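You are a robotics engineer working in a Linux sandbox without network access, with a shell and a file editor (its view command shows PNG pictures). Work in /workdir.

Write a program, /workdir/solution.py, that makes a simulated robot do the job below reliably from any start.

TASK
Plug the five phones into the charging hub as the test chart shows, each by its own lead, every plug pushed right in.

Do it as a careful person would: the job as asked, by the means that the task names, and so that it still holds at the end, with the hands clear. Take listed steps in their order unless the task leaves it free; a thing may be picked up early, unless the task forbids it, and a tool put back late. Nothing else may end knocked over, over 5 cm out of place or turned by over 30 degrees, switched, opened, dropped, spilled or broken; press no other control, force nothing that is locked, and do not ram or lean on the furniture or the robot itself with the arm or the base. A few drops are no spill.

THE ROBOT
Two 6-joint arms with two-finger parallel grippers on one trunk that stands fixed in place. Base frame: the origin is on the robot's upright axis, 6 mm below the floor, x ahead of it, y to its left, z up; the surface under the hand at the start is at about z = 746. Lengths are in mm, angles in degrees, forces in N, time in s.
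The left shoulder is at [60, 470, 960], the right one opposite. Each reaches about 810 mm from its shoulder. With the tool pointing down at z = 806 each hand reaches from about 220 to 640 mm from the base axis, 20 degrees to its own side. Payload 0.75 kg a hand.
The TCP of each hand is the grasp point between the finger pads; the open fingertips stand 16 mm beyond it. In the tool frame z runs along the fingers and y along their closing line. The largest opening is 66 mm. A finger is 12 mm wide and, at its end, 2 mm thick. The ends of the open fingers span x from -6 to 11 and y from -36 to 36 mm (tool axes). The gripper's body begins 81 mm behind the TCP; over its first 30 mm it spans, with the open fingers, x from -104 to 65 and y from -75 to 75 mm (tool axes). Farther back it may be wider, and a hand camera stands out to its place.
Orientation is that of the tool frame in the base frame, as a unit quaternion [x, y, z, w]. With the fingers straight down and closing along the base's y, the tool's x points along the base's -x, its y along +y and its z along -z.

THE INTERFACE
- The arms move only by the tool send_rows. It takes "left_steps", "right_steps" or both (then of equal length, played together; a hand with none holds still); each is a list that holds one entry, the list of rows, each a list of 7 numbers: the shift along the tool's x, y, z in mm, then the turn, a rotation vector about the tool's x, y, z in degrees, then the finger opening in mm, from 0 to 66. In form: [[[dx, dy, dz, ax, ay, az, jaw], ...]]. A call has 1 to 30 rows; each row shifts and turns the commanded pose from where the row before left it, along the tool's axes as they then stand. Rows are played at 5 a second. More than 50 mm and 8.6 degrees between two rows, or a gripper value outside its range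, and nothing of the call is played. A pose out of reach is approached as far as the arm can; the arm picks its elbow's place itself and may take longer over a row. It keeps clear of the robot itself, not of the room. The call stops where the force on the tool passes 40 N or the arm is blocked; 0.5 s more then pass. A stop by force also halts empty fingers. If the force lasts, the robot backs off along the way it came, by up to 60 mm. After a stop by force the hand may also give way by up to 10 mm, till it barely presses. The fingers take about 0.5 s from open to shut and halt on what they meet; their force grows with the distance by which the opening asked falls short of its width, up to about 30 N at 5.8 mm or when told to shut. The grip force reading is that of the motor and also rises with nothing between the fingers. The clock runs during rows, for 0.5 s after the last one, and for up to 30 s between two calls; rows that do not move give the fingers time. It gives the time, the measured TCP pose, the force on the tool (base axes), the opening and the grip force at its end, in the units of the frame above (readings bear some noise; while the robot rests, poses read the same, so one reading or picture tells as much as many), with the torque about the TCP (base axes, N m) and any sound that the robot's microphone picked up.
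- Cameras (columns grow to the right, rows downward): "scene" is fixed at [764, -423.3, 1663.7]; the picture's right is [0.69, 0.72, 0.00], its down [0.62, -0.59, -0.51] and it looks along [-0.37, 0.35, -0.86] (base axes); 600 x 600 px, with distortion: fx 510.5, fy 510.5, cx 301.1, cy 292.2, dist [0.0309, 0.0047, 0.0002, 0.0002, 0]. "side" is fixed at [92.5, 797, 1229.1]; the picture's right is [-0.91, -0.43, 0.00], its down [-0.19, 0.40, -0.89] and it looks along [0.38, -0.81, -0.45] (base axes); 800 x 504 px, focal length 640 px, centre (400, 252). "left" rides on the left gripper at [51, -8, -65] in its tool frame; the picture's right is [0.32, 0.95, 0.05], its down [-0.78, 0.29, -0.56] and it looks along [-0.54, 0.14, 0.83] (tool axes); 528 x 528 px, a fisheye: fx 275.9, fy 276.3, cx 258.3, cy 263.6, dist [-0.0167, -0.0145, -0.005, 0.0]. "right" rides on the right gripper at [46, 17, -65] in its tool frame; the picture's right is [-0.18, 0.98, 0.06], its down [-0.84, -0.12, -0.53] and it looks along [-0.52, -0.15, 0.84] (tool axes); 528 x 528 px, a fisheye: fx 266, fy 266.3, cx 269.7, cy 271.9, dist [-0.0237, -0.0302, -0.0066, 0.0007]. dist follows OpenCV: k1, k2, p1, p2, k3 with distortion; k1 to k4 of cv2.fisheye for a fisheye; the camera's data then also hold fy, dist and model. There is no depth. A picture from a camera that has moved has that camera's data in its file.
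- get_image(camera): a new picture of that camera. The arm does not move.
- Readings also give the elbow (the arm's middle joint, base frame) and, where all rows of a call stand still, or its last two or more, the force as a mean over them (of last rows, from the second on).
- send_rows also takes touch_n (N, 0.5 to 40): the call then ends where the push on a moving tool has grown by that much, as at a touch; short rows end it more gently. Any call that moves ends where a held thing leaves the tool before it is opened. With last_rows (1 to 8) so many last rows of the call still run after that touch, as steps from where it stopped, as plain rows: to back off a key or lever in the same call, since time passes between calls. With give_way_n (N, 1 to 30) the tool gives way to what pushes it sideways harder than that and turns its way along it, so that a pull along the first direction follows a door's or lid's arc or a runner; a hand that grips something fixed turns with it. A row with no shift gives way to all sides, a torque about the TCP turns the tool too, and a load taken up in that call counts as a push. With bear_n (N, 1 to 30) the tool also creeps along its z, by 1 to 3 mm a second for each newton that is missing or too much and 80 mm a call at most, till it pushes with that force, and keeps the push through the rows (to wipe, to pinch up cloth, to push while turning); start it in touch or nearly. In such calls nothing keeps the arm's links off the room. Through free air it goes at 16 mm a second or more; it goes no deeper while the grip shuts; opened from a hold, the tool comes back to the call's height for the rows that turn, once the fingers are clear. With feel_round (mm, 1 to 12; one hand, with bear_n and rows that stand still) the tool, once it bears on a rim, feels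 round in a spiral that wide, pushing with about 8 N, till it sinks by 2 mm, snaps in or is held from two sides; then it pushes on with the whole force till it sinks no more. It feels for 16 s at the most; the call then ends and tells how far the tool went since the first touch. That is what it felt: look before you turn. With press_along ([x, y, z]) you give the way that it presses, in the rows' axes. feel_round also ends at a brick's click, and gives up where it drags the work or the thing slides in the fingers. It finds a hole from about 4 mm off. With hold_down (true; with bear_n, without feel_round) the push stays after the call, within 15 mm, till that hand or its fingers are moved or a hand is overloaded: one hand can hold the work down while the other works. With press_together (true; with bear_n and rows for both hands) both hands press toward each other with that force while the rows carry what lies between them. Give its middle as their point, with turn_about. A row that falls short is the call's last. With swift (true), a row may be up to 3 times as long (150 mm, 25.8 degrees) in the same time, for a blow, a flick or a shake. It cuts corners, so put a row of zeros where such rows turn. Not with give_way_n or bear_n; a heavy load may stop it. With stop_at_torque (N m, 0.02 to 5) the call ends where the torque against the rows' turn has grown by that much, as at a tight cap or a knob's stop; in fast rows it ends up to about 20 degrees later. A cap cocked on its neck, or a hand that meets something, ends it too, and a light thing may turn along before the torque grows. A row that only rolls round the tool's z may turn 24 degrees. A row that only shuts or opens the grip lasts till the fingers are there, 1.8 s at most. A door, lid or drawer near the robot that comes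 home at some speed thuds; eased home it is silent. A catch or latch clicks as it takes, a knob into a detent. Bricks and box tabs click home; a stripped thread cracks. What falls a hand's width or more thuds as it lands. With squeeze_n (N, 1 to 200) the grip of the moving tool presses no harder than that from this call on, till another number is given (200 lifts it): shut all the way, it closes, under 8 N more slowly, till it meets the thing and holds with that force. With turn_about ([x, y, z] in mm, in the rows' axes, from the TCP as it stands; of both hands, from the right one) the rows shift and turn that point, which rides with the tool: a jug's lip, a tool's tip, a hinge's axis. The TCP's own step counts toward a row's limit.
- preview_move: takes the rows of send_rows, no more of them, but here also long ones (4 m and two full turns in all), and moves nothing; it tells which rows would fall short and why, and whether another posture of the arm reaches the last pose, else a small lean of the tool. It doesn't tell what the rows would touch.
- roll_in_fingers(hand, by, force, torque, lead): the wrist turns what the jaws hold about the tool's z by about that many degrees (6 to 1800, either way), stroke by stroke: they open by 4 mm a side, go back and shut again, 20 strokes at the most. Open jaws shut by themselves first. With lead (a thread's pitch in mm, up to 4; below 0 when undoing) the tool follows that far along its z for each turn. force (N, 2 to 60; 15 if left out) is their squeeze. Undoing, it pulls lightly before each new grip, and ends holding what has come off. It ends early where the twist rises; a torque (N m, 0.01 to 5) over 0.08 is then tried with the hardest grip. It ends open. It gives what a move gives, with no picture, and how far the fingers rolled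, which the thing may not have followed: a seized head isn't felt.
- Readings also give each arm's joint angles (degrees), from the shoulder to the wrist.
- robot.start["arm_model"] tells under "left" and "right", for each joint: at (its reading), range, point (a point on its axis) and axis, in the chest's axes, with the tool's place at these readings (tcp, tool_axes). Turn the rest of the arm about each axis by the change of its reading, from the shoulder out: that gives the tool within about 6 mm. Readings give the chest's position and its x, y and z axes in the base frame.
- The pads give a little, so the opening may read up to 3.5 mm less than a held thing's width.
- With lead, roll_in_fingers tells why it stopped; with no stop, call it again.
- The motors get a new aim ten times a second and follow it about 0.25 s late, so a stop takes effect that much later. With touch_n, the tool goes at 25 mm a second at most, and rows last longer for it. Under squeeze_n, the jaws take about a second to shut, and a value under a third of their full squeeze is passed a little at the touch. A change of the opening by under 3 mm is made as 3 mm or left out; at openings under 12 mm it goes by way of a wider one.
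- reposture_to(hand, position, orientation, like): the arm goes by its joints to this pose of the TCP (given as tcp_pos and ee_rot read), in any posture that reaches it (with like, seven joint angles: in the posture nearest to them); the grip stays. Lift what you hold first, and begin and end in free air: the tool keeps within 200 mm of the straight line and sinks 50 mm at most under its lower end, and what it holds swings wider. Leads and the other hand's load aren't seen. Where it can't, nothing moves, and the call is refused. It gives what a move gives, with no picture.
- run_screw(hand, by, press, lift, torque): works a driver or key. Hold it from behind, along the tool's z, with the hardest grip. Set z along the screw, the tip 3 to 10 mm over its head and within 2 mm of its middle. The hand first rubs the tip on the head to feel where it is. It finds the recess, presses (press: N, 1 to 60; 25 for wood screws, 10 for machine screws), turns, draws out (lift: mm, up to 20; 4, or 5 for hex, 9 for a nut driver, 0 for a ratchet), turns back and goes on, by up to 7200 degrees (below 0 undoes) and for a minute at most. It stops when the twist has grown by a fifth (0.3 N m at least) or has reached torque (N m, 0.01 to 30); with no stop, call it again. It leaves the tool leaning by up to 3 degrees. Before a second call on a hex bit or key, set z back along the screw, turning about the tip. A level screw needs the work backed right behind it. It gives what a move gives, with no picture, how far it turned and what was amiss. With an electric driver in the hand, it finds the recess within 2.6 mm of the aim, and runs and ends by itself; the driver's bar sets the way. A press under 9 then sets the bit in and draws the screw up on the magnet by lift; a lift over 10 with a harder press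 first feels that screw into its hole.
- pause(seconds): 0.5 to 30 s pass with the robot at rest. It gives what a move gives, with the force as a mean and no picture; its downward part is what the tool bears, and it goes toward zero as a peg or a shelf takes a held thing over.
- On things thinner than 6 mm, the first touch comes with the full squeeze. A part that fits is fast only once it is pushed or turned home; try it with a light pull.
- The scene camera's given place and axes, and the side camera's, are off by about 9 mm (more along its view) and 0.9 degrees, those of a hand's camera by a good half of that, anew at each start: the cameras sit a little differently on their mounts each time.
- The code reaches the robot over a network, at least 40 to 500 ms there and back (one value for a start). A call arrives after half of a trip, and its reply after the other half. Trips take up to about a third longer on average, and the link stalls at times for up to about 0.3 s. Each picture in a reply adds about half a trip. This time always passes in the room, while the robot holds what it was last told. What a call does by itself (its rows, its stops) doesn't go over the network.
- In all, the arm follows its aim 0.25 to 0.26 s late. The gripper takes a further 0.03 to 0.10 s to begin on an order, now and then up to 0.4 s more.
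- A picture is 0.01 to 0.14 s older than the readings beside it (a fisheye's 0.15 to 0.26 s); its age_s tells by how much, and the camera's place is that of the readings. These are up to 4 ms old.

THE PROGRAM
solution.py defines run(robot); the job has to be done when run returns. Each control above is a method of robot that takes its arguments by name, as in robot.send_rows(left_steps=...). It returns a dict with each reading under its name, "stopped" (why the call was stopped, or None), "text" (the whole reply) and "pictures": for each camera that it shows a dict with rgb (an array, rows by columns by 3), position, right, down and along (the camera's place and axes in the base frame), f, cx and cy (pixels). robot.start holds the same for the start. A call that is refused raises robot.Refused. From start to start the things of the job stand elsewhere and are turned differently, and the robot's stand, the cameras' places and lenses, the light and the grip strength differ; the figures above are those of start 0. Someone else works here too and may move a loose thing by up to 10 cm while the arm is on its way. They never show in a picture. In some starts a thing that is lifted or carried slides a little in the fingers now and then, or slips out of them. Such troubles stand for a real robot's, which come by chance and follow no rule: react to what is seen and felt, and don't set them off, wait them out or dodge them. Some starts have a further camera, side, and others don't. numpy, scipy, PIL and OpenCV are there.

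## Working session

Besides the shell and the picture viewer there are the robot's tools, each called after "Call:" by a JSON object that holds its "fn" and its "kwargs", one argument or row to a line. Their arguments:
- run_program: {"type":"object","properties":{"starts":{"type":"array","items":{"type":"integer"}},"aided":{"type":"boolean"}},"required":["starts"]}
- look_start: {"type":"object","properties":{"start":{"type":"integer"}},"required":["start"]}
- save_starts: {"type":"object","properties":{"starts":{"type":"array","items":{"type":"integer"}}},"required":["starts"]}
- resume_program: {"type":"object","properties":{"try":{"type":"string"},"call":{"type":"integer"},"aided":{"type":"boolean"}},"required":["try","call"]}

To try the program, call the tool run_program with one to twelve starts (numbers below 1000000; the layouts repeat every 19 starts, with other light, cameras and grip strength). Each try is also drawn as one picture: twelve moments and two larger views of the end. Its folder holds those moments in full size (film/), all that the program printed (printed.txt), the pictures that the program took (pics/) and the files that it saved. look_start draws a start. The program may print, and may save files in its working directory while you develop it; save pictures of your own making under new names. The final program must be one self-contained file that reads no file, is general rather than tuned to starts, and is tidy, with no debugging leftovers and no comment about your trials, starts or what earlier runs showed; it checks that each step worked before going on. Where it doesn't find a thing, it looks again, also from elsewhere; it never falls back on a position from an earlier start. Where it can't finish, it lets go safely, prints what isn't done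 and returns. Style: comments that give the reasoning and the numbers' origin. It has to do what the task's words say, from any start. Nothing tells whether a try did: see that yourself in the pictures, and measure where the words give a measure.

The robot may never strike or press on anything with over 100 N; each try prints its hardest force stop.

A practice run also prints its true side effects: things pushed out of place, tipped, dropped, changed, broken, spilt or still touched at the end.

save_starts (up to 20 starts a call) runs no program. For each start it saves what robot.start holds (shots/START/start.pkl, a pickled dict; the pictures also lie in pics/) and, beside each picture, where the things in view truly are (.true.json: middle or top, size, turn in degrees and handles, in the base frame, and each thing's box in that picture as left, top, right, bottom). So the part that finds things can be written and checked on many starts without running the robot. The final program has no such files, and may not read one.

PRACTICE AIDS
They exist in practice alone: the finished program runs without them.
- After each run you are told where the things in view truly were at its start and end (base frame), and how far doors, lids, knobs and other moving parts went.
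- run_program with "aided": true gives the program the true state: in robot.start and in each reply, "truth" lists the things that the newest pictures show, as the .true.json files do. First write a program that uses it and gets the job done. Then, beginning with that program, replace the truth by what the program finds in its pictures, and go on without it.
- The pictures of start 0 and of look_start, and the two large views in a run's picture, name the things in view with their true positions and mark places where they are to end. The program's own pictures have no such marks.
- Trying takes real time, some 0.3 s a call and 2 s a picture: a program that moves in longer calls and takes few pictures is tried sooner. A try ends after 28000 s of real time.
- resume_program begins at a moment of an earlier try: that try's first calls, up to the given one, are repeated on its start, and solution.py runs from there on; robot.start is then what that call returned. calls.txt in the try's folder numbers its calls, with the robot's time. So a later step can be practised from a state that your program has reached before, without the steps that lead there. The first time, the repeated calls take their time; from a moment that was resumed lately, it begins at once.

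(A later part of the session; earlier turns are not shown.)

```bash
cd /workdir && cat src/20_view.py src/50_plugs.py
```

```text
# ---------------------------------------------------------------- pictures and self-calibration

def picture_pose(picture):
    axes = np.array([picture["right"], picture["down"], picture["along"]], float).T
    return np.array(picture["position"], float), Rotation.from_matrix(axes).as_matrix()


class Lens:
    """A hand camera's fisheye."""

    FIELD = 1.02        # radians off the axis that the round picture still covers

    def __init__(self, picture):
        self.given = np.array([picture["f"], picture.get("fy", picture["f"]), picture["cx"], picture["cy"]], float)
        self.k = np.array(picture["dist"], float)
        self.size = picture["rgb"].shape[1::-1]
        self.angles = np.linspace(0, 1.3, 1300)
        self.radii = self.bend(self.angles)
        self.wood = self.white = None       # how this camera shows the bench and white things
        self.correct(np.zeros(3))
        columns, rows = np.meshgrid(np.arange(self.size[0]), np.arange(self.size[1]))
        self.pixels = np.stack([columns, rows], -1).astype(np.float32)
        inside = (np.linalg.norm(self.pixels - self.c, axis=-1) < 0.505 * self.size[0])
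        self.inside = inside & (self.rays(self.pixels)[..., 2] > np.cos(self.FIELD))

    def correct(self, errors):
        self.f, self.c = self.given[:2] * (1 + errors[0]), self.given[2:] + errors[1:]

    def bend(self, angle):
        a2, k = angle * angle, self.k
        return angle * (1 + a2 * (k[0] + a2 * (k[1] + a2 * (k[2] + a2 * k[3]))))

    def project(self, points):
        across = np.hypot(points[..., 0], points[..., 1]) + 1e-9
        angle = np.arctan2(across, points[..., 2])
        radius = np.where(angle < 1.3, self.bend(angle), 3.0)       # far off the picture where the model ends
        return points[..., :2] * (radius / across)[..., None] * self.f + self.c

    def rays(self, pixels):
        flat = (pixels - self.c) / self.f
        radius = np.hypot(flat[..., 0], flat[..., 1]) + 1e-12
        angle = np.interp(radius, self.radii, self.angles)
        return np.concatenate([flat * (np.sin(angle) / radius)[..., None], np.cos(angle)[..., None]], -1)


def chroma(rgb):
    """Colour without brightness: logs of red over green and blue over green."""
    logs = np.log(rgb + 12.0)
    return np.stack([logs[..., 0] - logs[..., 1], logs[..., 2] - logs[..., 1]], -1)


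class View:
    """A picture from a hand, with the joint angles at which it was taken."""

    def __init__(self, arm, picture):
        self.chain, self.lens, self.side = arm.chain, arm.lens, arm.side
        self.rgb, self.width = np.asarray(picture["rgb"]), arm.width
        # The picture's pose has more digits than the joint readings.
        eye, axes = picture_pose(picture)
        tool = axes @ self.chain.given_mount[1].T
        q = self.chain.solve(eye - tool @ self.chain.given_mount[0], tool, arm.q)
        self.q = arm.q if q is None else q
        self.slack = np.zeros(6)        # what calibration leaves over at this posture, per joint
        self.place()

    def place(self):
        self.tcp, self.tool = self.chain.true_pose(self.q + self.slack)
        shift, axes = self.chain.mount()
        self.eye, self.axes = self.tcp + self.tool @ shift, self.tool @ axes

    def project(self, points):
        return self.lens.project((points - self.eye) @ self.axes)

    def rays(self, pixels):
        return self.lens.rays(pixels) @ self.axes.T

    def on_level(self, pixels, z):
        rays = self.rays(pixels)
        return self.eye + rays * ((z - self.eye[2]) / np.minimum(rays[..., 2:], -0.02))

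    def sample(self, image, points):
        return cv2.remap(image, self.project(points).astype(np.float32), None, cv2.INTER_LINEAR)

    def unblocked(self, margin=4):
        """Mask of the pixels that show the room and not the hand's own fingers."""
        mask = self.lens.inside.astype(np.uint8)
        eye, axes = self.chain.mount()
        shares = np.linspace(0, 1, 12)[:, None, None]
        for sense in (1, -1):
            corners = ((FINGER + [0, self.width / 2, 0]) * [1, sense, 1] - eye) @ axes
            flat = corners[:, :2] / np.maximum(corners[:, 2:], 1.0)
            hull = cv2.convexHull(flat.astype(np.float32))[:, 0]
            hull = unit(np.c_[hull, np.ones(len(hull))])
            outline = (hull + shares * (np.roll(hull, -1, 0) - hull)).transpose(1, 0, 2).reshape(-1, 3)
            cv2.fillPoly(mask, [self.lens.project(outline).round().astype(np.int32)], 0)
        return cv2.erode(mask, np.ones((2 * margin + 1,) * 2))

    def shows(self, point, margin=4):
        return bool(self.sample(self.unblocked(margin), point[None, None])[0, 0])

    def bare_wood(self):
        """Mask of the pixels that have the bench's colour."""
        rgb = blur(self.rgb.astype(np.float32), 1.5)
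        tint, level = chroma(self.lens.wood), self.lens.wood[1]
        off = (chroma(rgb) - tint) / [0.16, 0.12 + 0.25 * abs(tint[1])]
        mask = ((off ** 2).sum(-1) < 1) & (rgb[..., 1] > 0.4 * level) & self.lens.inside
        mask = cv2.morphologyEx(mask.astype(np.uint8), cv2.MORPH_CLOSE, np.ones((2, 2)))
        return cv2.erode(mask, np.ones((7, 7)))


class Bench:
    """Calibrates both arms and cameras on the grain of the bench top.

    A speck seen from two places must come out at one spot of one level plane. Thousands of such matches fix
    the joints' zeros, the cameras' mounts and the bench's height, which takes the readings' errors from
    several degrees down to about a pixel.
    """

    SLACK = np.radians([0.03, 0.03, 0.04, 0.05, 0.05, 0.06])        # scatter of single postures about the fit

    def __init__(self, arms):
        self.chains = [arm.chain for arm in arms]
        self.z = self.first_z = 742.0       # the task's figure, good to about a centimetre; fitted below
        self.views, self.matches = [], {}

    def learn_wood(self, views):
        """The bench's colour for one camera: the median of what lies on the strip below the hands."""
        found = []
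        for view in views:
            spots = view.on_level(view.lens.pixels[::4, ::4], self.z)
            rgb = view.rgb[::4, ::4].astype(np.float32)
            near = np.linalg.norm(spots - view.eye, axis=-1) < 1.4 * (view.eye[2] - self.z)
            found.append(rgb[near & (spots[..., 0] > 260) & view.lens.inside[::4, ::4] & (rgb[..., 0] > 60)])
        found = np.concatenate(found)
        views[0].lens.wood = np.median(found / (found[:, 1:2] + 1), 0) * np.median(found[:, 1] + 1)

    @staticmethod
    def learn_white(views):
        """White for one camera: its palest pixels short of glare, which are paper, labels and numbers."""
        rgb = np.concatenate([view.rgb[::2, ::2].reshape(-1, 3) for view in views])
        rgb = rgb[rgb.max(1) < 250]
        views[0].lens.white = np.median(rgb[rgb.min(1) >= np.percentile(rgb.min(1), 99.7)], 0)

    def add(self, view):
        view.wood = view.bare_wood()
        self.views.append(view)

    def footprint(self, view):
        """Which cells of a 12 mm grid over the bench this view shows as bare wood, and not too obliquely."""
        x, y = np.meshgrid(np.arange(200, 800, 12.0), np.arange(-620, 620, 12.0))
        spots = np.stack([x, y, np.full_like(x, self.z)], -1)
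        steep = np.linalg.norm(spots - view.eye, axis=-1) < 2.2 * (view.eye[2] - self.z)
        return ((view.sample(view.wood, spots) > 0) & steep).ravel().astype(np.float32)

    def match(self, a, b, coarse):
        """Lay view b over view a by way of the bench plane and find what shift is left at the specks."""
        if a.eye[2] < b.eye[2]:
            a, b = b, a                 # work at the resolution of the farther view
        shrink, half, reach = (2, 12, 20) if coarse else (1, 11, 4)
        knots = a.lens.pixels[::4, ::4] + 1.5
        spots = a.on_level(knots, self.z)
        steep = np.ones(knots.shape[:2], bool)
        for view in (a, b):
            steep &= np.linalg.norm(spots - view.eye, axis=-1) < 2.6 * (view.eye[2] - self.z)
        warp = cv2.resize(b.project(spots).astype(np.float32), a.lens.size)
        steep = cv2.resize(steep.astype(np.uint8), a.lens.size)
        closer = (a.eye[2] - self.z) / (b.eye[2] - self.z)
        greys = [np.log(view.rgb[..., :2].sum(-1, dtype=np.float32) + 10) for view in (a, b)]
        greys[1] = cv2.remap(blur(greys[1], 0.4 * closer), warp, None, cv2.INTER_CUBIC)
        masks = [a.wood * steep, cv2.remap(b.wood, warp, None, cv2.INTER_NEAREST) * steep]
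        grain = []
        for k in (0, 1):
            grey, masks[k] = (cv2.resize(image.astype(np.float32), None, fx=1 / shrink, fy=1 / shrink,
                                         interpolation=cv2.INTER_AREA) for image in (greys[k], masks[k]))
            grain.append((masked_blur(grey, masks[k], 0.9) - masked_blur(grey, masks[k], 3.5)) * masks[k])
        usable = (cv2.blur(masks[0] * masks[1], (2 * half + 1,) * 2) > 0.85).astype(np.uint8)
        specks = cv2.goodFeaturesToTrack(grain[0], 50, 0.005, 12 if coarse else 16, mask=usable, blockSize=9)
        if specks is None:
            return
        edge = half + reach
        first, second = (np.pad(image, edge) for image in grain)
        pairs = []
        for x, y in specks[:, 0].astype(int):
            patch = first[y + reach:y + reach + 2 * half + 1, x + reach:x + reach + 2 * half + 1]
            best = peak(cv2.matchTemplate(second[y:y + 2 * edge + 1, x:x + 2 * edge + 1], patch, cv2.TM_CCOEFF_NORMED))
            if best and best[1] > 0.55 and best[2] > 0.03:
                pairs.append([x, y, x + best[0][1] - reach, y + best[0][0] - reach])
        if len(pairs) < 8:
            return
        pairs = (np.array(pairs) + 0.5) * shrink - 0.5
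        here, there = a.on_level(pairs[:, :2], self.z), a.on_level(pairs[:, 2:], self.z)
        _, agree = cv2.findHomography(here[:, :2], there[:, :2], cv2.RANSAC, 0.8 * shrink)
        if agree is not None and agree.sum() >= max(8, 0.4 * len(pairs)):
            agree = agree.ravel() > 0
            self.matches.pop((b, a), None)
            self.matches[a, b] = pairs[agree, :2], b.project(there[agree])

    def link(self, views, partners, coarse=False):
        """Match each of the views with those it overlaps most; the other hand's count double, to tie the arms."""
        cover = np.array([self.footprint(view) for view in self.views])
        done = set()
        for view in views:
            shared = cover @ cover[self.views.index(view)]
            for k, other in enumerate(self.views):
                heights = sorted((view.eye[2] - self.z, other.eye[2] - self.z))
                fresh = other is not view and (other, view) not in done and shared[k] > 12
                shared[k] *= fresh * (heights[0] / heights[1]) ** 2 * (1 if other.side == view.side else 2)
            for k in np.argsort(-shared)[:partners]:
                if shared[k] > 0:
                    done.add((view, self.views[k]))
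                    self.match(view, self.views[k], coarse)

    def spot_slopes(self, view, pixels):
        """Where pixels meet the bench, and how that moves with the camera's place, turn and lens."""
        spots = view.on_level(np.stack([pixels, pixels + [0.01, 0], pixels + [0, 0.01]]), self.z)
        arm = spots[0] - view.eye
        slide = np.zeros((len(pixels), 2, 3))
        slide[:, 0, 0] = slide[:, 1, 1] = 1
        slide[:, :, 2] = -arm[:, :2] / arm[:, 2:]
        per_pixel = (spots[1:, :, :2] - spots[0, :, :2]).transpose(1, 2, 0) / 0.01
        zoom = -per_pixel @ (pixels - view.lens.c)[..., None]
        return spots[0, :, :2], np.concatenate([slide, cross(arm[:, None], slide), zoom, -per_pixel], 2)

    def camera_slopes(self, view):
        """How a view's place, turn and lens move with its arm's errors."""
        slopes = np.zeros((9, len(ERROR_SPREAD)))
        slopes[:6, ZEROS] = view.chain.jacobian(view.q + view.chain.errors[ZEROS], view.eye)
        slopes[:6, FLEX] = slopes[:6, ZEROS] * view.chain.weight(view.q)
        slopes[:3, MOUNT_SHIFT] = slopes[3:6, MOUNT_TURN] = view.tool
        slopes[:3, BASE_SHIFT] = slopes[6:, LENS] = np.eye(3)
        slopes[:3, BASE_TILT] = cross(np.eye(3)[:2], view.eye - view.chain.points[1]).T
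        slopes[3:5, BASE_TILT] = np.eye(2)
        return slopes

    def adjust(self, tolerances):
        """Gauss-Newton on all matches; each tolerance (pixels) is one round's scale for discounting bad ones."""
        size, count = len(ERROR_SPREAD), len(self.views)
        shared = 2 * size + 1
        slot = {view: np.arange(9 * k, 9 * k + 9) for k, view in enumerate(self.views)}
        for tolerance in tolerances:
            H, g, misses = np.zeros((9 * count, 9 * count)), np.zeros(9 * count), []
            for (a, b), (in_a, in_b) in self.matches.items():
                (here, Ja), (there, Jb) = self.spot_slopes(a, in_a), self.spot_slopes(b, in_b)
                miss = here - there
                Ja[:, :, 2] -= miss / (a.eye[2] - self.z)       # a miss is an angle: shrinking the scene is no gain
                pixel = np.linalg.norm(Ja[:, :, 7:], axis=(1, 2)) / np.sqrt(2)
                misses.append(np.linalg.norm(miss, axis=1) / pixel)
                weight = 1 / (1 + (misses[-1] / tolerance) ** 2) / (max(tolerance, 0.35) * pixel) ** 2
                J = np.concatenate([Ja, -Jb], 2)
                weighted, index = (J * weight[:, None, None]).reshape(-1, 18), np.r_[slot[a], slot[b]]
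                H[np.ix_(index, index)] += weighted.T @ J.reshape(-1, 18)
                g[index] += weighted.T @ miss.ravel()
            G = np.zeros((9 * count, shared + 6 * count))
            for k, view in enumerate(self.views):
                first, slopes = self.chains.index(view.chain) * size, self.camera_slopes(view)
                G[slot[view], first:first + size] = slopes
                G[slot[view], shared + 6 * k:shared + 6 * k + 6] = slopes[:, ZEROS]
                G[9 * k + 2, shared - 1] = -1
            slack = np.concatenate([view.slack for view in self.views])
            x = np.r_[self.chains[0].errors, self.chains[1].errors, self.z - self.first_z, slack]
            prior = 1 / np.r_[ERROR_SPREAD ** 2, ERROR_SPREAD ** 2, 15.0 ** 2, np.tile(self.SLACK, count) ** 2 + slack ** 2 / 9]
            H, g = G.T @ H @ G + np.diag(prior), G.T @ g + prior * x
            x -= np.linalg.solve(H, g)
            self.chains[0].errors, self.chains[1].errors = x[:size], x[size:2 * size]
            self.z = self.first_z + x[shared - 1]
            for view, own in zip(self.views, x[shared:].reshape(-1, 6)):
                view.slack = own
                view.lens.correct(view.chain.errors[LENS])
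                view.place()
        return np.median(np.concatenate(misses)) if misses else np.inf

    def calibrate(self):
        """From errors of some degrees: neighbouring views first, as they differ least, then all, then finely."""
        for chain in self.chains:
            own = [view for view in self.views if view.chain is chain]
< truncated lines 276-354 >
....max(-1) > 0.25 * lens.wood.max())))

    def excess(colour):
        brighter = np.log((colour.sum(-1) + 9) / (nearby["wood"].sum(-1) + 9))
        yellower = (tint(colour) - tint(nearby["wood"])) @ unit(tint(usual["yellow"]) - tint(lens.wood))
        return (yellower + 0.2 * np.maximum(brighter, 0)).astype(np.float32)

    if "wood" in nearby:
        # The wood may have the very hue of the yellow lead. Then that is a fifth brighter than the wood beside it.
        limit = np.maximum(excess(nearby["yellow"]) / 2, 0.015) if "yellow" in nearby else 0.025
        either = maps["yellow"] + maps["wood"]
        maps["yellow"] = either * special.expit((excess(rgb) - limit) / 0.003)
        maps["wood"] = either - maps["yellow"]
    # Blurred together, blue and wood look white.
    halo = maps["white"] * cv2.dilate(maps["blue"], np.ones((5, 5))) * cv2.dilate(maps["wood"], np.ones((5, 5)))
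    maps["white"] -= halo
    bluish = off["blue"] < 1.5 * off["wood"]        # being darker, blue shows less in an even blend
    maps["blue"] += halo * bluish
    maps["wood"] += halo * ~bluish
    return maps


def local_wood(rgb, lens, free):
    """The wood's median colour round each pixel. Other things are chequered black and white, which cancels out."""
    maps = hue_maps(rgb, lens)
    wooden = (maps["wood"] + maps["yellow"]) * free > 0.5
    chequer = np.indices(wooden.shape).sum(0) % 2 * 255
    median = cv2.medianBlur(np.where(wooden[..., None], rgb.round(), chequer[..., None]).astype(np.uint8), 71)
    return np.where(cv2.blur(wooden.astype(np.float32), (71, 71))[..., None] > 0.1, median, lens.wood).astype(np.float32)


# How well a plug's outline fits a picture (shared over joint area), and how the plug lies then.
Fit = collections.namedtuple("Fit", "overlap centre yaw")


class Sighting:
    """Something plug-like on the bench, as one picture shows it, with the best fit of each kind of plug."""

    def __init__(self, fits, shade):
        self.fits, self.shade = fits, shade
        self.overlap, self.centre = max(fits.values(), key=lambda fit: fit.overlap)[:2]


class Plan:
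    """One picture laid out on the bench at a millimetre a cell, sorted by hue."""

    HALF, SLIDE = 42, 8     # half the side of a plug's stencil, and how far it is slid about
    EDGE = HALF + SLIDE

    def __init__(self, view, centre, reach, solids):
        self.view = view
        reach += self.EDGE
        self.points = plane_grid(centre, -np.eye(3)[1], np.eye(3)[0], reach, reach, 1.0)
        pixels = view.project(self.points).astype(np.float32)
        self.rgb = cv2.remap(blur(view.rgb.astype(np.float32), 0.7), pixels, None, cv2.INTER_LINEAR)
        line = view.eye - self.points
        steep = np.linalg.norm(line, axis=-1) < 2.6 * line[..., 2]
        self.free = cv2.remap(view.unblocked(1), pixels, None, cv2.INTER_NEAREST) * steep
        for corners in solids:
            cv2.fillConvexPoly(self.free, cv2.convexHull(self.cells(corners).astype(np.int32)), 0)
        self.wood = local_wood(self.rgb, view.lens, self.free)
        self.maps = {hue: share * self.free for hue, share in hue_maps(self.rgb, view.lens, wood=self.wood).items()}
        self.known = sum(self.maps.values())
        # Between two plugs that touch, their rounded edges leave a dark line.
        light = self.rgb.sum(-1)
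        self.seams = light < 0.86 * cv2.morphologyEx(light, cv2.MORPH_CLOSE, disc(3))

    def cells(self, points):
        """(column, row) at which points appear."""
        eye, first = self.view.eye, self.points[0, 0]
        spots = eye + (points - eye) * (eye[2] - first[2]) / np.maximum(eye[2] - points[..., 2:], 2.0)
        return (first - spots)[..., 1::-1]

    def stencils(self, shape, spot, yaw, on_side):
        """Where a plug lying there shows its colour, where its nose, and the fringe round it."""
        middle = spot + UP * ((shape.width if on_side else shape.height) / 2 - LYING)
        corners = middle + shape.corners @ (heading(yaw) @ turn([on_side * np.pi / 2, 0, 0])).T
        canvas, layers = np.zeros((4 * (2 * self.HALF + 1),) * 2, np.uint8), []
        for outline in 4 * (self.cells(corners) - self.cells(spot) + self.HALF) + 2:
            cv2.fillConvexPoly(canvas, cv2.convexHull(outline.astype(np.int32)), 255)
            layers.append(canvas.copy())
        colour, whole, ahead = (cv2.resize(layer, None, fx=0.25, fy=0.25, interpolation=cv2.INTER_AREA) / np.float32(255)
                                for layer in layers[2:])
        return colour, whole - colour, cv2.dilate(ahead, disc(5)) - whole

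    def sighting(self, shapes, hue, core, neighbours):
        """Fit each kind of plug, flat and on its narrow side, to the blob with this core."""
        row, column = np.argwhere(core).mean(0).round().astype(int)
        near = np.s_[row - self.EDGE:row + self.EDGE + 1, column - self.EDGE:column + self.EDGE + 1]
        # Sheen and shadow shift the colours, so the blob is cut out again by its own.
        colour, spot, free = np.median(self.rgb[core], 0), self.points[row, column], self.free[near]
        maps = hue_maps(self.rgb[near], self.view.lens, wood=self.wood[near], **{hue: colour})
        own, metal = maps[hue] * free * (1 - 0.7 * neighbours[near].astype(np.float32)), maps["white"] * free
        # Another cable may lie over the plug, and what is hidden may be more of the same thing: both count half.
        within = own + cv2.morphologyEx(sum(maps.values()) - maps["wood"] - maps[hue], cv2.MORPH_TOPHAT, disc(4)) * free / 2
        beyond = own + (1 - self.known[near]) / 2

        def fit(shape, yaw, on_side):
            body, nose, fringe = self.stencils(shape, spot, yaw, on_side)
            hit, tipped, spilt = (cv2.matchTemplate(image, stencil, cv2.TM_CCORR) for image, stencil in (
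                (within, body), (metal, nose), (beyond, fringe if hue == "white" else fringe + nose)))
            place, overlap, _ = peak((hit + tipped / 2) / (body.sum() + nose.sum() / 2 + spilt)) or (np.zeros(2), 0.0, 0.0)
            return Fit(overlap - 0.03 * on_side, spot - np.r_[place - self.SLIDE, 0], wrap(yaw))       # flat is likelier

        def best(fits):
            return max(fits, key=lambda one: one.overlap)

        rough = best(fit(shapes[1], yaw, False) for yaw in np.radians(range(0, 360, 15))).yaw
        fits = {}
        for shape in shapes:
            tried = []
            for on_side in (False, True):
                found = best(fit(shape, rough + way + step, on_side) for way in (0, np.pi) for step in np.radians([-9, 0, 9]))
                for step in np.radians([4, 2, 1]):
                    found = best([found, fit(shape, found.yaw - step, on_side), fit(shape, found.yaw + step, on_side)])
                tried.append(found)
            fits[shape] = best(tried)
        # The wood lies in the same light as the plug, so this ratio tells white from grey.
        return Sighting(fits, (colour[1] + 1) / self.wood[row, column, 1])

    def sightings(self, shapes, hue):
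        """Plugs in this picture: spots of a lead's hue, thicker than its cable, that a plug's outline fits."""
        blobs = ((blur(self.maps[hue], 1.0) > 0.5) & ~self.seams).astype(np.uint8)
        thick = cv2.erode(blobs, disc(4))
        # A slim plug on its side is not quite twice as wide as its cable.
        thick |= cv2.erode(blobs, disc(2)) & (blur(self.maps[hue], 3.5) > 0.58) & ~cv2.dilate(thick, disc(14))
        _, cores, sizes, middles = cv2.connectedComponentsWithStats(thick)
        on_wood = np.pad(cv2.blur(self.maps["wood"], (51, 51))[self.EDGE:-self.EDGE, self.EDGE:-self.EDGE], self.EDGE)
        likely = [k for k, (column, row) in enumerate(middles[1:].round().astype(int), 1)
                  if 8 < sizes[k, cv2.CC_STAT_AREA] < 800 and on_wood[row, column] > 0.25]
        found = [self.sighting(shapes, hue, cores == k, cv2.dilate(thick * np.isin(cores, likely) * (cores != k), disc(4)))
                 for k in likely]
        return [one for one in found if one.overlap > 0.5 and not any(
            other.overlap > one.overlap and np.linalg.norm(other.centre - one.centre) < 9 for other in found)]


def hidden(points, eye, corners):
    """Which points the convex solid with these corners hides from the eye."""
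    planes = ConvexHull(corners).equations
    outside, slope = planes[:, :3] @ eye + planes[:, 3], (points - eye) @ planes[:, :3].T + 1e-12
    crossing = -outside / slope
    return np.where(slope < 0, crossing, 0).max(-1) < np.minimum(np.where(slope > 0, crossing, 1).min(-1), 1)


class Hold:
    """A plug between an arm's fingers: its middle and axes in the tool frame."""

    # How far it may sit from where it was meant to: along, across, up (mm); roll, pitch, yaw. The pads fix
    # three of these; in their own plane it can slide and pivot.
    PLAY = np.r_[1.5, 0.5, 0.8, np.radians([2.0, 2.5, 1.5])]
    NOISE = np.array([0, 0.7, 0.35, 0.7, 0.35, 0.7])        # within that play, the share of a finding that is noise

    def __init__(self, arm, shape, centre, axes):
        self.arm, self.shape, self.centre, self.axes = arm, shape, centre, axes

    @property
    def tip(self):
        return self.centre + self.axes @ self.shape.tip

    def tool_pose(self, centre, axes):
        """Where the tool has to be for the plug to have this pose."""
        R = axes @ self.axes.T
        return centre - R @ self.centre, R

    def at_port(self, port, tip):
        """The tool's pose with the plug in line with a port and its tip at this place of the port's frame."""
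        return self.tool_pose(port.centre + port.axes @ (tip - self.shape.tip), port.axes)

    def changed(self, change):
        return Hold(self.arm, self.shape, self.centre + self.axes @ change[:3], self.axes @ turn(change[3:]))

    def pixels(self, view, points, changes):
        """Where points of the plug appear, for each of these small changes of its pose."""
        eye, eye_axes = view.chain.mount()
        points = changes[:, None, :3] + points @ Rotation.from_rotvec(-changes[:, 3:]).as_matrix()
        return view.lens.project((points - (eye - self.centre) @ self.axes) @ (self.axes.T @ eye_axes)).astype(np.float32)

    def strangeness(self, view, hue):
        """How unlike the plug each pixel is, from 0 to 1. Its colour is taken from where it is meant to be."""
        rgb = blur(view.rgb.astype(np.float32), 1.0)
        top = self.pixels(view, self.shape.top, np.zeros((1, 6)))
        colours = cv2.remap(rgb, top, None, cv2.INTER_LINEAR)[0]
        fitting = cv2.remap(hue_maps(rgb, view.lens)[hue], top, None, cv2.INTER_LINEAR)[0]
        colour = np.median(colours[fitting >= np.median(fitting)], axis=0)
        brighter = np.log((rgb.sum(-1) + 9) / (colour.sum() + 9))
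        # Within the hand's shadow the plug is about half as bright as outside it.
        off = ((chroma(rgb) - chroma(colour)) ** 2).sum(-1) / (0.12 + 0.25 * np.linalg.norm(chroma(colour) - chroma(view.lens.white))) ** 2
        return 1 - np.exp(-off - (brighter / np.where(brighter > 0, 1.0, 0.55)) ** 4).astype(np.float32)

    def agreement(self, view, strange, sigma):
        """Rates small changes of this pose: contrast across the edges, an even top, and something else ahead."""
        eye = view.chain.mount()[0]
        shape, own_eye = self.shape, (eye - self.centre) @ self.axes

        def behind_fingers(points):
            return np.any([hidden(self.centre + points @ self.axes.T, eye, (FINGER + [0, view.width / 2, 0]) * [1, sense, 1])
                           for sense in (1, -1)], 0)

        runs, owners = shape.edges(own_eye)
        covered = behind_fingers(runs)
        for part, corners in zip((0, 2, -1), shape.corners):
            covered |= hidden(runs, own_eye, corners) & (owners != part)[:, None]
        runs = runs[covered.sum(1) < 2].reshape(-1, 3)
        top = shape.top[~behind_fingers(shape.top)]
        if len(runs) < 18 or len(top) < 10:
            return lambda changes: np.full(len(changes), -10.0)
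        rgb = 100 * np.log(blur(view.rgb.astype(np.float32), sigma) + 40)
        slopes = [cv2.Scharr(rgb, -1, *axis, scale=1 / 32) for axis in ((1, 0), (0, 1))]
        strange = blur(strange, sigma)
        flaws = 0.5 * np.sqrt(np.linalg.norm(slopes, axis=(0, 3))) + 3 * strange
        ahead = plane_grid(shape.tip + [1, 0, shape.height / 2], *np.eye(3)[:2], 2, 2, 2.0).reshape(-1, 3)

        def rate(changes):
            on_edges = self.pixels(view, runs, changes)
            gx, gy = (cv2.remap(slope, on_edges, None, cv2.INTER_CUBIC).reshape(len(changes), -1, 3, 3).mean(2) for slope in slopes)
            along = on_edges[:, 2::3] - on_edges[:, ::3]
            length = np.linalg.norm(along, axis=-1) + 1e-6
            contrast = np.linalg.norm(gx * along[..., 1:] - gy * along[..., :1], axis=-1) / length
            # The square root lets faint edges count beside strong ones.
            return (np.average(np.sqrt(contrast), axis=1, weights=length)
                    + 0.7 * cv2.remap(strange, self.pixels(view, ahead, changes), None, cv2.INTER_LINEAR).mean(1)
                    - cv2.remap(flaws, self.pixels(view, top, changes), None, cv2.INTER_LINEAR, borderValue=5).mean(1))

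        return rate

    def measured(self, view, hue, in_port=False):
        """The hold that the picture shows, and how clear its edges are.

        Random poses are tried and drawn in round the best of them (the cross-entropy method), first on a blurred
        picture. They start from several pitches in case the plug has pivoted; in a port, from several depths.
        """
        chance, results, strange = np.random.default_rng(0), [], self.strangeness(view, hue)
        free = np.array([1, 0, 0, 0, 0, 0] if in_port else [1, 0, 1, 0, 1, 0], bool)
        for way, width in ((0, 0.7), (0, 2.0), (-1, 2.0), (1, 2.0)):
            total = np.array([-4.5 * abs(way) + 1.5 * way, 0, 0, 0, 0, 0] if in_port else [0, 0, 0, 0, way / 4, 0])
            for sigma, spread in ((1.2 * width, np.where(free, width, 0.7)), (0.7, 0.5)):
                rate = self.changed(total).agreement(view, strange, sigma)
                mean, covariance = np.zeros(6), np.diag((self.PLAY * spread) ** 2)
                for _ in range(10):
                    changes = chance.multivariate_normal(mean, covariance, 300)
                    off = ((total + changes) / self.PLAY) ** 2
                    score = rate(changes) - np.where(free, 0.03 * np.log1p(off), 0.015 * off).sum(1)
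                    best = changes[np.argsort(-score)[:40]]
                    mean, covariance = best.mean(0), 0.75 * np.cov(best.T) + 0.25 * covariance
                total = total + mean
            results.append((score.max(), total))
        clarity, total = max(results, key=lambda result: result[0])
        print('fit', [round(float(r[0]), 2) for r in results], total[:3], np.degrees(total[3:]))  #DBG
        return self.changed(total - self.NOISE * np.clip(total, -self.PLAY, self.PLAY)), clarity
```

```bash
cd /workdir && sed -n 270,290p src/20_view.py; sed -n 1,75p src/50_plugs.py; cat src/60_looking.py
```

```text
        return np.median(np.concatenate(misses)) if misses else np.inf

    def calibrate(self):
        """From errors of some degrees: neighbouring views first, as they differ least, then all, then finely."""
        for chain in self.chains:
            own = [view for view in self.views if view.chain is chain]
            for a, b in zip(own, own[1:]):
                self.match(a, b, coarse=True)
        self.adjust([30, 10, 3, 1])
        self.link(self.views, 3, coarse=True)
        self.adjust([30, 10, 3, 1, 0.6])
        self.matches = {}
        self.link(self.views, 4)
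        return self.adjust([2, 0.6, 0.3, 0.3])


# ---------------------------------------------------------------- plugs

# Length, width, height and edge radius of a plug's body, metal nose and strain relief, measured in pictures.
PLUG_PARTS = {"wide": np.array([[26.7, 16.35, 8.6, 1.1], [9.2, 12.4, 4.5, 0.3], [8.2, 5.7, 5.7, 2.85]]),
              "slim": np.array([[23.9, 12.3, 6.7, 1.1], [6.8, 8.6, 2.6, 0.5], [8.2, 5.7, 5.7, 2.85]])}
CABLE = 3.5         # its thickness
LYING = 4.0         # height of a lying plug's middle
SURE = 0.7          # a plug's outline fits a plug by about 0.8, and other things by 0.6 at the most
CLEAR = 2.3         # a plug in plain view has a clarity of 2.7 to 5, one behind a cable about 2 or less
# White and grey differ only in brightness, so pictures are first sorted by hue alone.
HUES = {"red": "red", "blue": "blue", "yellow": "yellow", "white": "white", "grey": "white"}


class Shape:
    """A kind of plug. Its frame lies in the middle of the body, x toward the nose."""

    def __init__(self, port):
        self.kind = port.kind
        body, nose, relief = PLUG_PARTS[self.kind] * port.scale
        self.length, self.width, self.height = body[:3]
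        self.nose = nose[0]
        self.tip = np.array([body[0] / 2 + nose[0], 0, 0])
        self.parts = [(np.array([x, 0, 0]), part[:3], part[3]) for x, part in
                      ((0, body), ((body[0] + nose[0]) / 2, nose), (-(body[0] + relief[0]) / 2, relief))]

    def corners(self):
        """Of body, relief, the first 14 mm of cable (too stiff to bend much), nose, and as much room ahead of it."""
        body, nose, relief = (middle + CORNERS * (size - 0.4 * radius * np.array([0, 1, 1]))
                              for middle, size, radius in self.parts)
        cable = [relief[:, 0].min() - 7, 0, 0] + CORNERS * [14, CABLE, CABLE]
        return np.array([body, relief, cable, nose, self.tip + [5, 0, 0] + CORNERS * [10, CABLE, CABLE]])

    def top(self):
        """Points on the body's upper face, clear of its edges."""
        return plane_grid(UP * self.height / 2, *np.eye(3)[:2], self.length / 2 - 4, self.width / 2 - 3, 1.5).reshape(-1, 3)

    def edges(self, eye):
        """Runs of three points, about 4 mm long, on the edges that face the eye; and the part each is on."""
        runs, owners = [], []
        for part, (middle, size, radius) in enumerate(self.parts):
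            half = size / 2 - radius
            for k, *signs in itertools.product(range(3), (-1, 1), (-1, 1)):
                others = [axis for axis in range(3) if axis != k]
                facing = (eye - middle)[others] * signs - half[others]
                if facing.max() > 0 and half[k] > 1:
                    count = max(1, round(half[k] / 2))
                    # A rounded edge shows as a line along its middle, or where the sight line grazes it.
                    outward = unit(np.ones(2) if facing.min() > 0 else np.abs(facing[::-1]))
                    points = np.empty((3 * count, 3))
                    points[:, k] = np.linspace(-half[k], half[k], 3 * count + 2)[1:-1]
                    points[:, others] = (half[others] + radius * outward) * signs
                    runs.extend((points + middle).reshape(-1, 3, 3))
                    owners += [part] * count
        return np.array(runs), np.array(owners)


def tint(rgb):
    return ((rgb + 3) / (rgb.sum(-1, keepdims=True) + 9)).astype(np.float32)


def hue_maps(rgb, lens, **nearby):
    """For wood and each hue of lead, how surely each pixel has it; `nearby` gives colours seen on the spot."""
    usual = {hue: lens.white * LEAD_COLOURS[hue] for hue in HUES.values()} | {"wood": lens.wood}
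    seen = tint(rgb)
    off = {hue: np.linalg.norm(seen - tint(colour), axis=-1) for hue, colour in (usual | nearby).items()}
    likeness = special.softmax(-np.array(list(off.values())) / 0.008, axis=0)
    maps = dict(zip(off, likeness * (rgb.max(-1) > 0.25 * lens.wood.max())))

    def excess(colour):
        brighter = np.log((colour.sum(-1) + 9) / (nearby["wood"].sum(-1) + 9))
        yellower = (tint(colour) - tint(nearby["wood"])) @ unit(tint(usual["yellow"]) - tint(lens.wood))
        return (yellower + 0.2 * np.maximum(brighter, 0)).astype(np.float32)

# ---------------------------------------------------------------- moving about and looking

def skin(corners, count):
    """Points all over a convex solid: `count` of them on the line between each two of its corners."""
    return np.unique(np.concatenate([np.linspace(a, b, count) for a, b in itertools.combinations(corners, 2)]), axis=0)


FINGER_SKIN = skin(FINGER[:8], 12)
# The rest of the hand in the tool frame, from the task's figures: brackets, rails and camera.
HAND = skin(np.array([[x, sense * y, z] for sense in (1, -1) for x, y, z in
                      [(-104, 25, -81), (65, 35, -81), (30, 75, -81), (-30, 75, -81), (55, 25, -62)]], float), 5)

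# Calibration postures of the left hand (x, y, height over the bench, yaw, lean, roll); the right one mirrors
# them. They turn every joint widely, yet stay high above the near half of the bench, where nothing tall stands.
SURVEY = [(340, 200, 240, 0, 0, 0), (360, 300, 230, 0, -10, 0), (380, 430, 210, -20, -10, -10),
          (480, 470, 190, -40, 0, 0), (520, 480, 180, -10, 12, 10), (500, 370, 170, 20, 15, 0),
          (470, 310, 170, 45, -5, -10), (420, 330, 150, 30, -20, 10), (400, 400, 120, 0, -25, -15),
          (370, 260, 130, -30, -10, 15), (360, 150, 150, -50, 0, 0), (370, 60, 170, -20, -10, 0),
          (380, 20, 200, 0, 10, 0), (440, 130, 200, 0, 10, 0)]


class Workshop:
    """Both arms and what is known of the place. Only one hand is out at a time; the other waits aloft."""

    def __init__(self, robot):
        self.arms = [Arm(robot, "left"), Arm(robot, "right")]
        self.bench = Bench(self.arms)
        self.station = None

    def clearance(self, p, R, jaw):
        """Least distance of the fingers from the station, and of the rest of the hand from station and bench."""
        finger = FINGER_SKIN + [0, jaw / 2, 0]
        fingers, body = p + np.r_[finger, finger * [1, -1, 1]] @ R.T, p + HAND @ R.T
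        return min(self.station.clearance(np.r_[fingers, body]), body[:, 2].min() - self.bench.z - 8)

    def park(self, arm):
        home = np.array([330, arm.sign * 430, self.bench.z + 290])
        if np.linalg.norm(arm.p - home) > 30:
            above = np.r_[arm.p[:2], max(arm.p[2], self.bench.z + 120)]
            arm.follow(arm.path([above, home - 10 * UP, home], tool_axes(0, 0), step=40))

    def travel(self, arm, p, R, height=0.0, by=(), step=30.0, jaw=None):
        """Rise, cross (by way of the points `by`) and descend, as low as keeps the hand clear of the station."""
        for other in self.arms:
            if other is not arm:
                self.park(other)
        if jaw is not None:
            arm.jaw = float(jaw)
        jaw = arm.jaw or arm.width
        wanted = min(12.0, self.clearance(p, R, jaw) - 4, self.clearance(arm.p, arm.R, jaw) - 4)
        for lift in (0, 25, 50, 80, 120):
            top = max(arm.p[2], p[2], self.bench.z + height) + lift
            path = arm.path([np.r_[point[:2], top] for point in (arm.p, *by, p)] + [p], R, step)
            if all(self.clearance(*arm.chain.true_pose(q), jaw) > wanted for q in path):
                return arm.follow(path)
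        raise Trouble(f"the {arm.side} hand has no clear way to {np.round(p)}")

    def look_at(self, target, distance, slant, yaws, leans, arms=None):
        """Picture of a point from the first pose within reach; None if there is none.

        The point is to lie `distance` from the camera and `slant` degrees ahead of the fingers' direction:
        at 30 it shows between the fingertips, below that in the free half of the picture.
        """
        nearest = sorted(arms or self.arms, key=lambda arm: np.linalg.norm(arm.chain.points[1] - target))
        for lean, yaw, arm in itertools.product(leans, yaws, nearest):
            eye, R = arm.chain.mount()[0], tool_axes(yaw, np.radians(lean))
            ray = unit(np.array([-np.sin(np.radians(slant)), -eye[1] / 130, np.cos(np.radians(slant))]))
            p = target - R @ (eye + distance * ray)
            if arm.chain.room(p, R) > 3 and self.clearance(p, R, JAW_OPEN) > 10 and p[2] > self.bench.z + 40:
                self.travel(arm, p, R, height=100)
                if arm.jaw < JAW_OPEN:
                    arm.grip(JAW_OPEN)
                return arm.look()
        return None

    def calibrate(self):
        for arm in self.arms:
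            arm.regain()
            self.park(arm)
        for arm in self.arms:
            views = []
            for x, y, height, yaw, lean, roll in SURVEY:
                arm.move([x, arm.sign * y, self.bench.z + height],
                         tool_axes(*np.radians([arm.sign * yaw, lean, arm.sign * roll])))
                views.append(arm.look())
            self.park(arm)
            self.bench.learn_wood(views)
            self.bench.learn_white(views)
            for view in views:
                self.bench.add(view)
        if not any(self.bench.calibrate() < 0.3 for _ in range(3)):
            raise Trouble("the hand cameras could not be calibrated on the bench")

    def find_station(self):
        """From the calibration views; failing that, from a further row of views along the bench."""
        views = list(self.bench.views)
        for y in (60, 180, 300, None):
            try:
                self.station = Station(views, self.bench.z)
                return
            except Trouble:
                if y is None:
                    raise
            for arm in self.arms:
                arm.move([430, arm.sign * y, self.bench.z + 240], tool_axes(0, 0))
                views.append(arm.look())
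                self.park(arm)

    def add_views(self, views):
        """Tie further views into the calibration, which also gives each its own exact pose."""
        views = [view for view in views if view]
        for view in views:
            self.bench.add(view)
        self.bench.link(views, 4)
        self.bench.adjust([2, 0.6, 0.3])
        return views

    def view_port(self, port, swing, distance=140, arms=None):
        yaws = port.yaw + np.radians(swing + np.array([0, 10, -10]))
        return self.look_at(port.centre, distance, 33, yaws, (15, 22, 30), arms)

    def map_ports(self):
        """Each hand looks at the three phones and three hub ports on its side; then at any still unsure."""
        station, views = self.station, []
        for arm, order in zip(self.arms, (1, -1)):
            for k, port in enumerate(station.phones[::order][:3] + station.hub[::order][2::-1]):
                views.append(self.view_port(port, -arm.sign * (20 if k % 2 == 0 else 0), arms=[arm]))
        views = self.add_views(views)
        for reach in ([12, 8], [12, 8], [4, 3]):
            for port in station.hub + station.phones:
                port.triangulate(views, reach)
            station.settle()
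        for port in station.hub + station.phones:
            if len(port.sightings) < 3:
                self.remap_port(port, views)
        for arm in self.arms:
            self.bench.learn_white([view for view in self.bench.views if view.side == arm.side])

    def remap_port(self, port, views):
        for swing, distance in ((18, 140), (-18, 140), (0, 130), (30, 160), (-30, 160)):
            views += self.add_views([self.view_port(port, swing, distance)])
            if port.triangulate(views, [12, 8]):
                self.station.settle()
                if port.triangulate(views, [4, 3]):
                    return
        raise Trouble(f"{port.name} was not found")

    def read_wiring(self):
        """(lead colour, hub port, phone port) for each line of the chart, once two pictures of it agree."""
        station, readings = self.station, {}
        phones = read_phone_colours(station)
        if phones is None:
            raise Trouble("the phones' colours could not be told apart")
        for y in (0, -75, 60, -35, -125, 110, -175, 160):
            view = self.look_at(station.at(290, y, 170), 380, 55, station.yaw + np.radians([0, 10, -10, 20, -20]), (25, 30))
            reading = view and read_chart(view, station.chart)
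            if reading:
                readings[view], icon = reading
                for earlier, lines in readings.items():
                    if lines == readings[view] and np.linalg.norm(earlier.eye - view.eye) > 40:
                        station.chart = locate_chart(earlier, view, icon, station.chart)
                        print('chart', station.local(station.chart.icon), np.degrees([station.chart.yaw, station.yaw]), station.origin)  #DBG
                        return [(lead, port, station.phones[phones.index(phone)])
                                for (lead, phone), port in zip(lines, station.hub)]
        raise Trouble("the chart could not be read")
```

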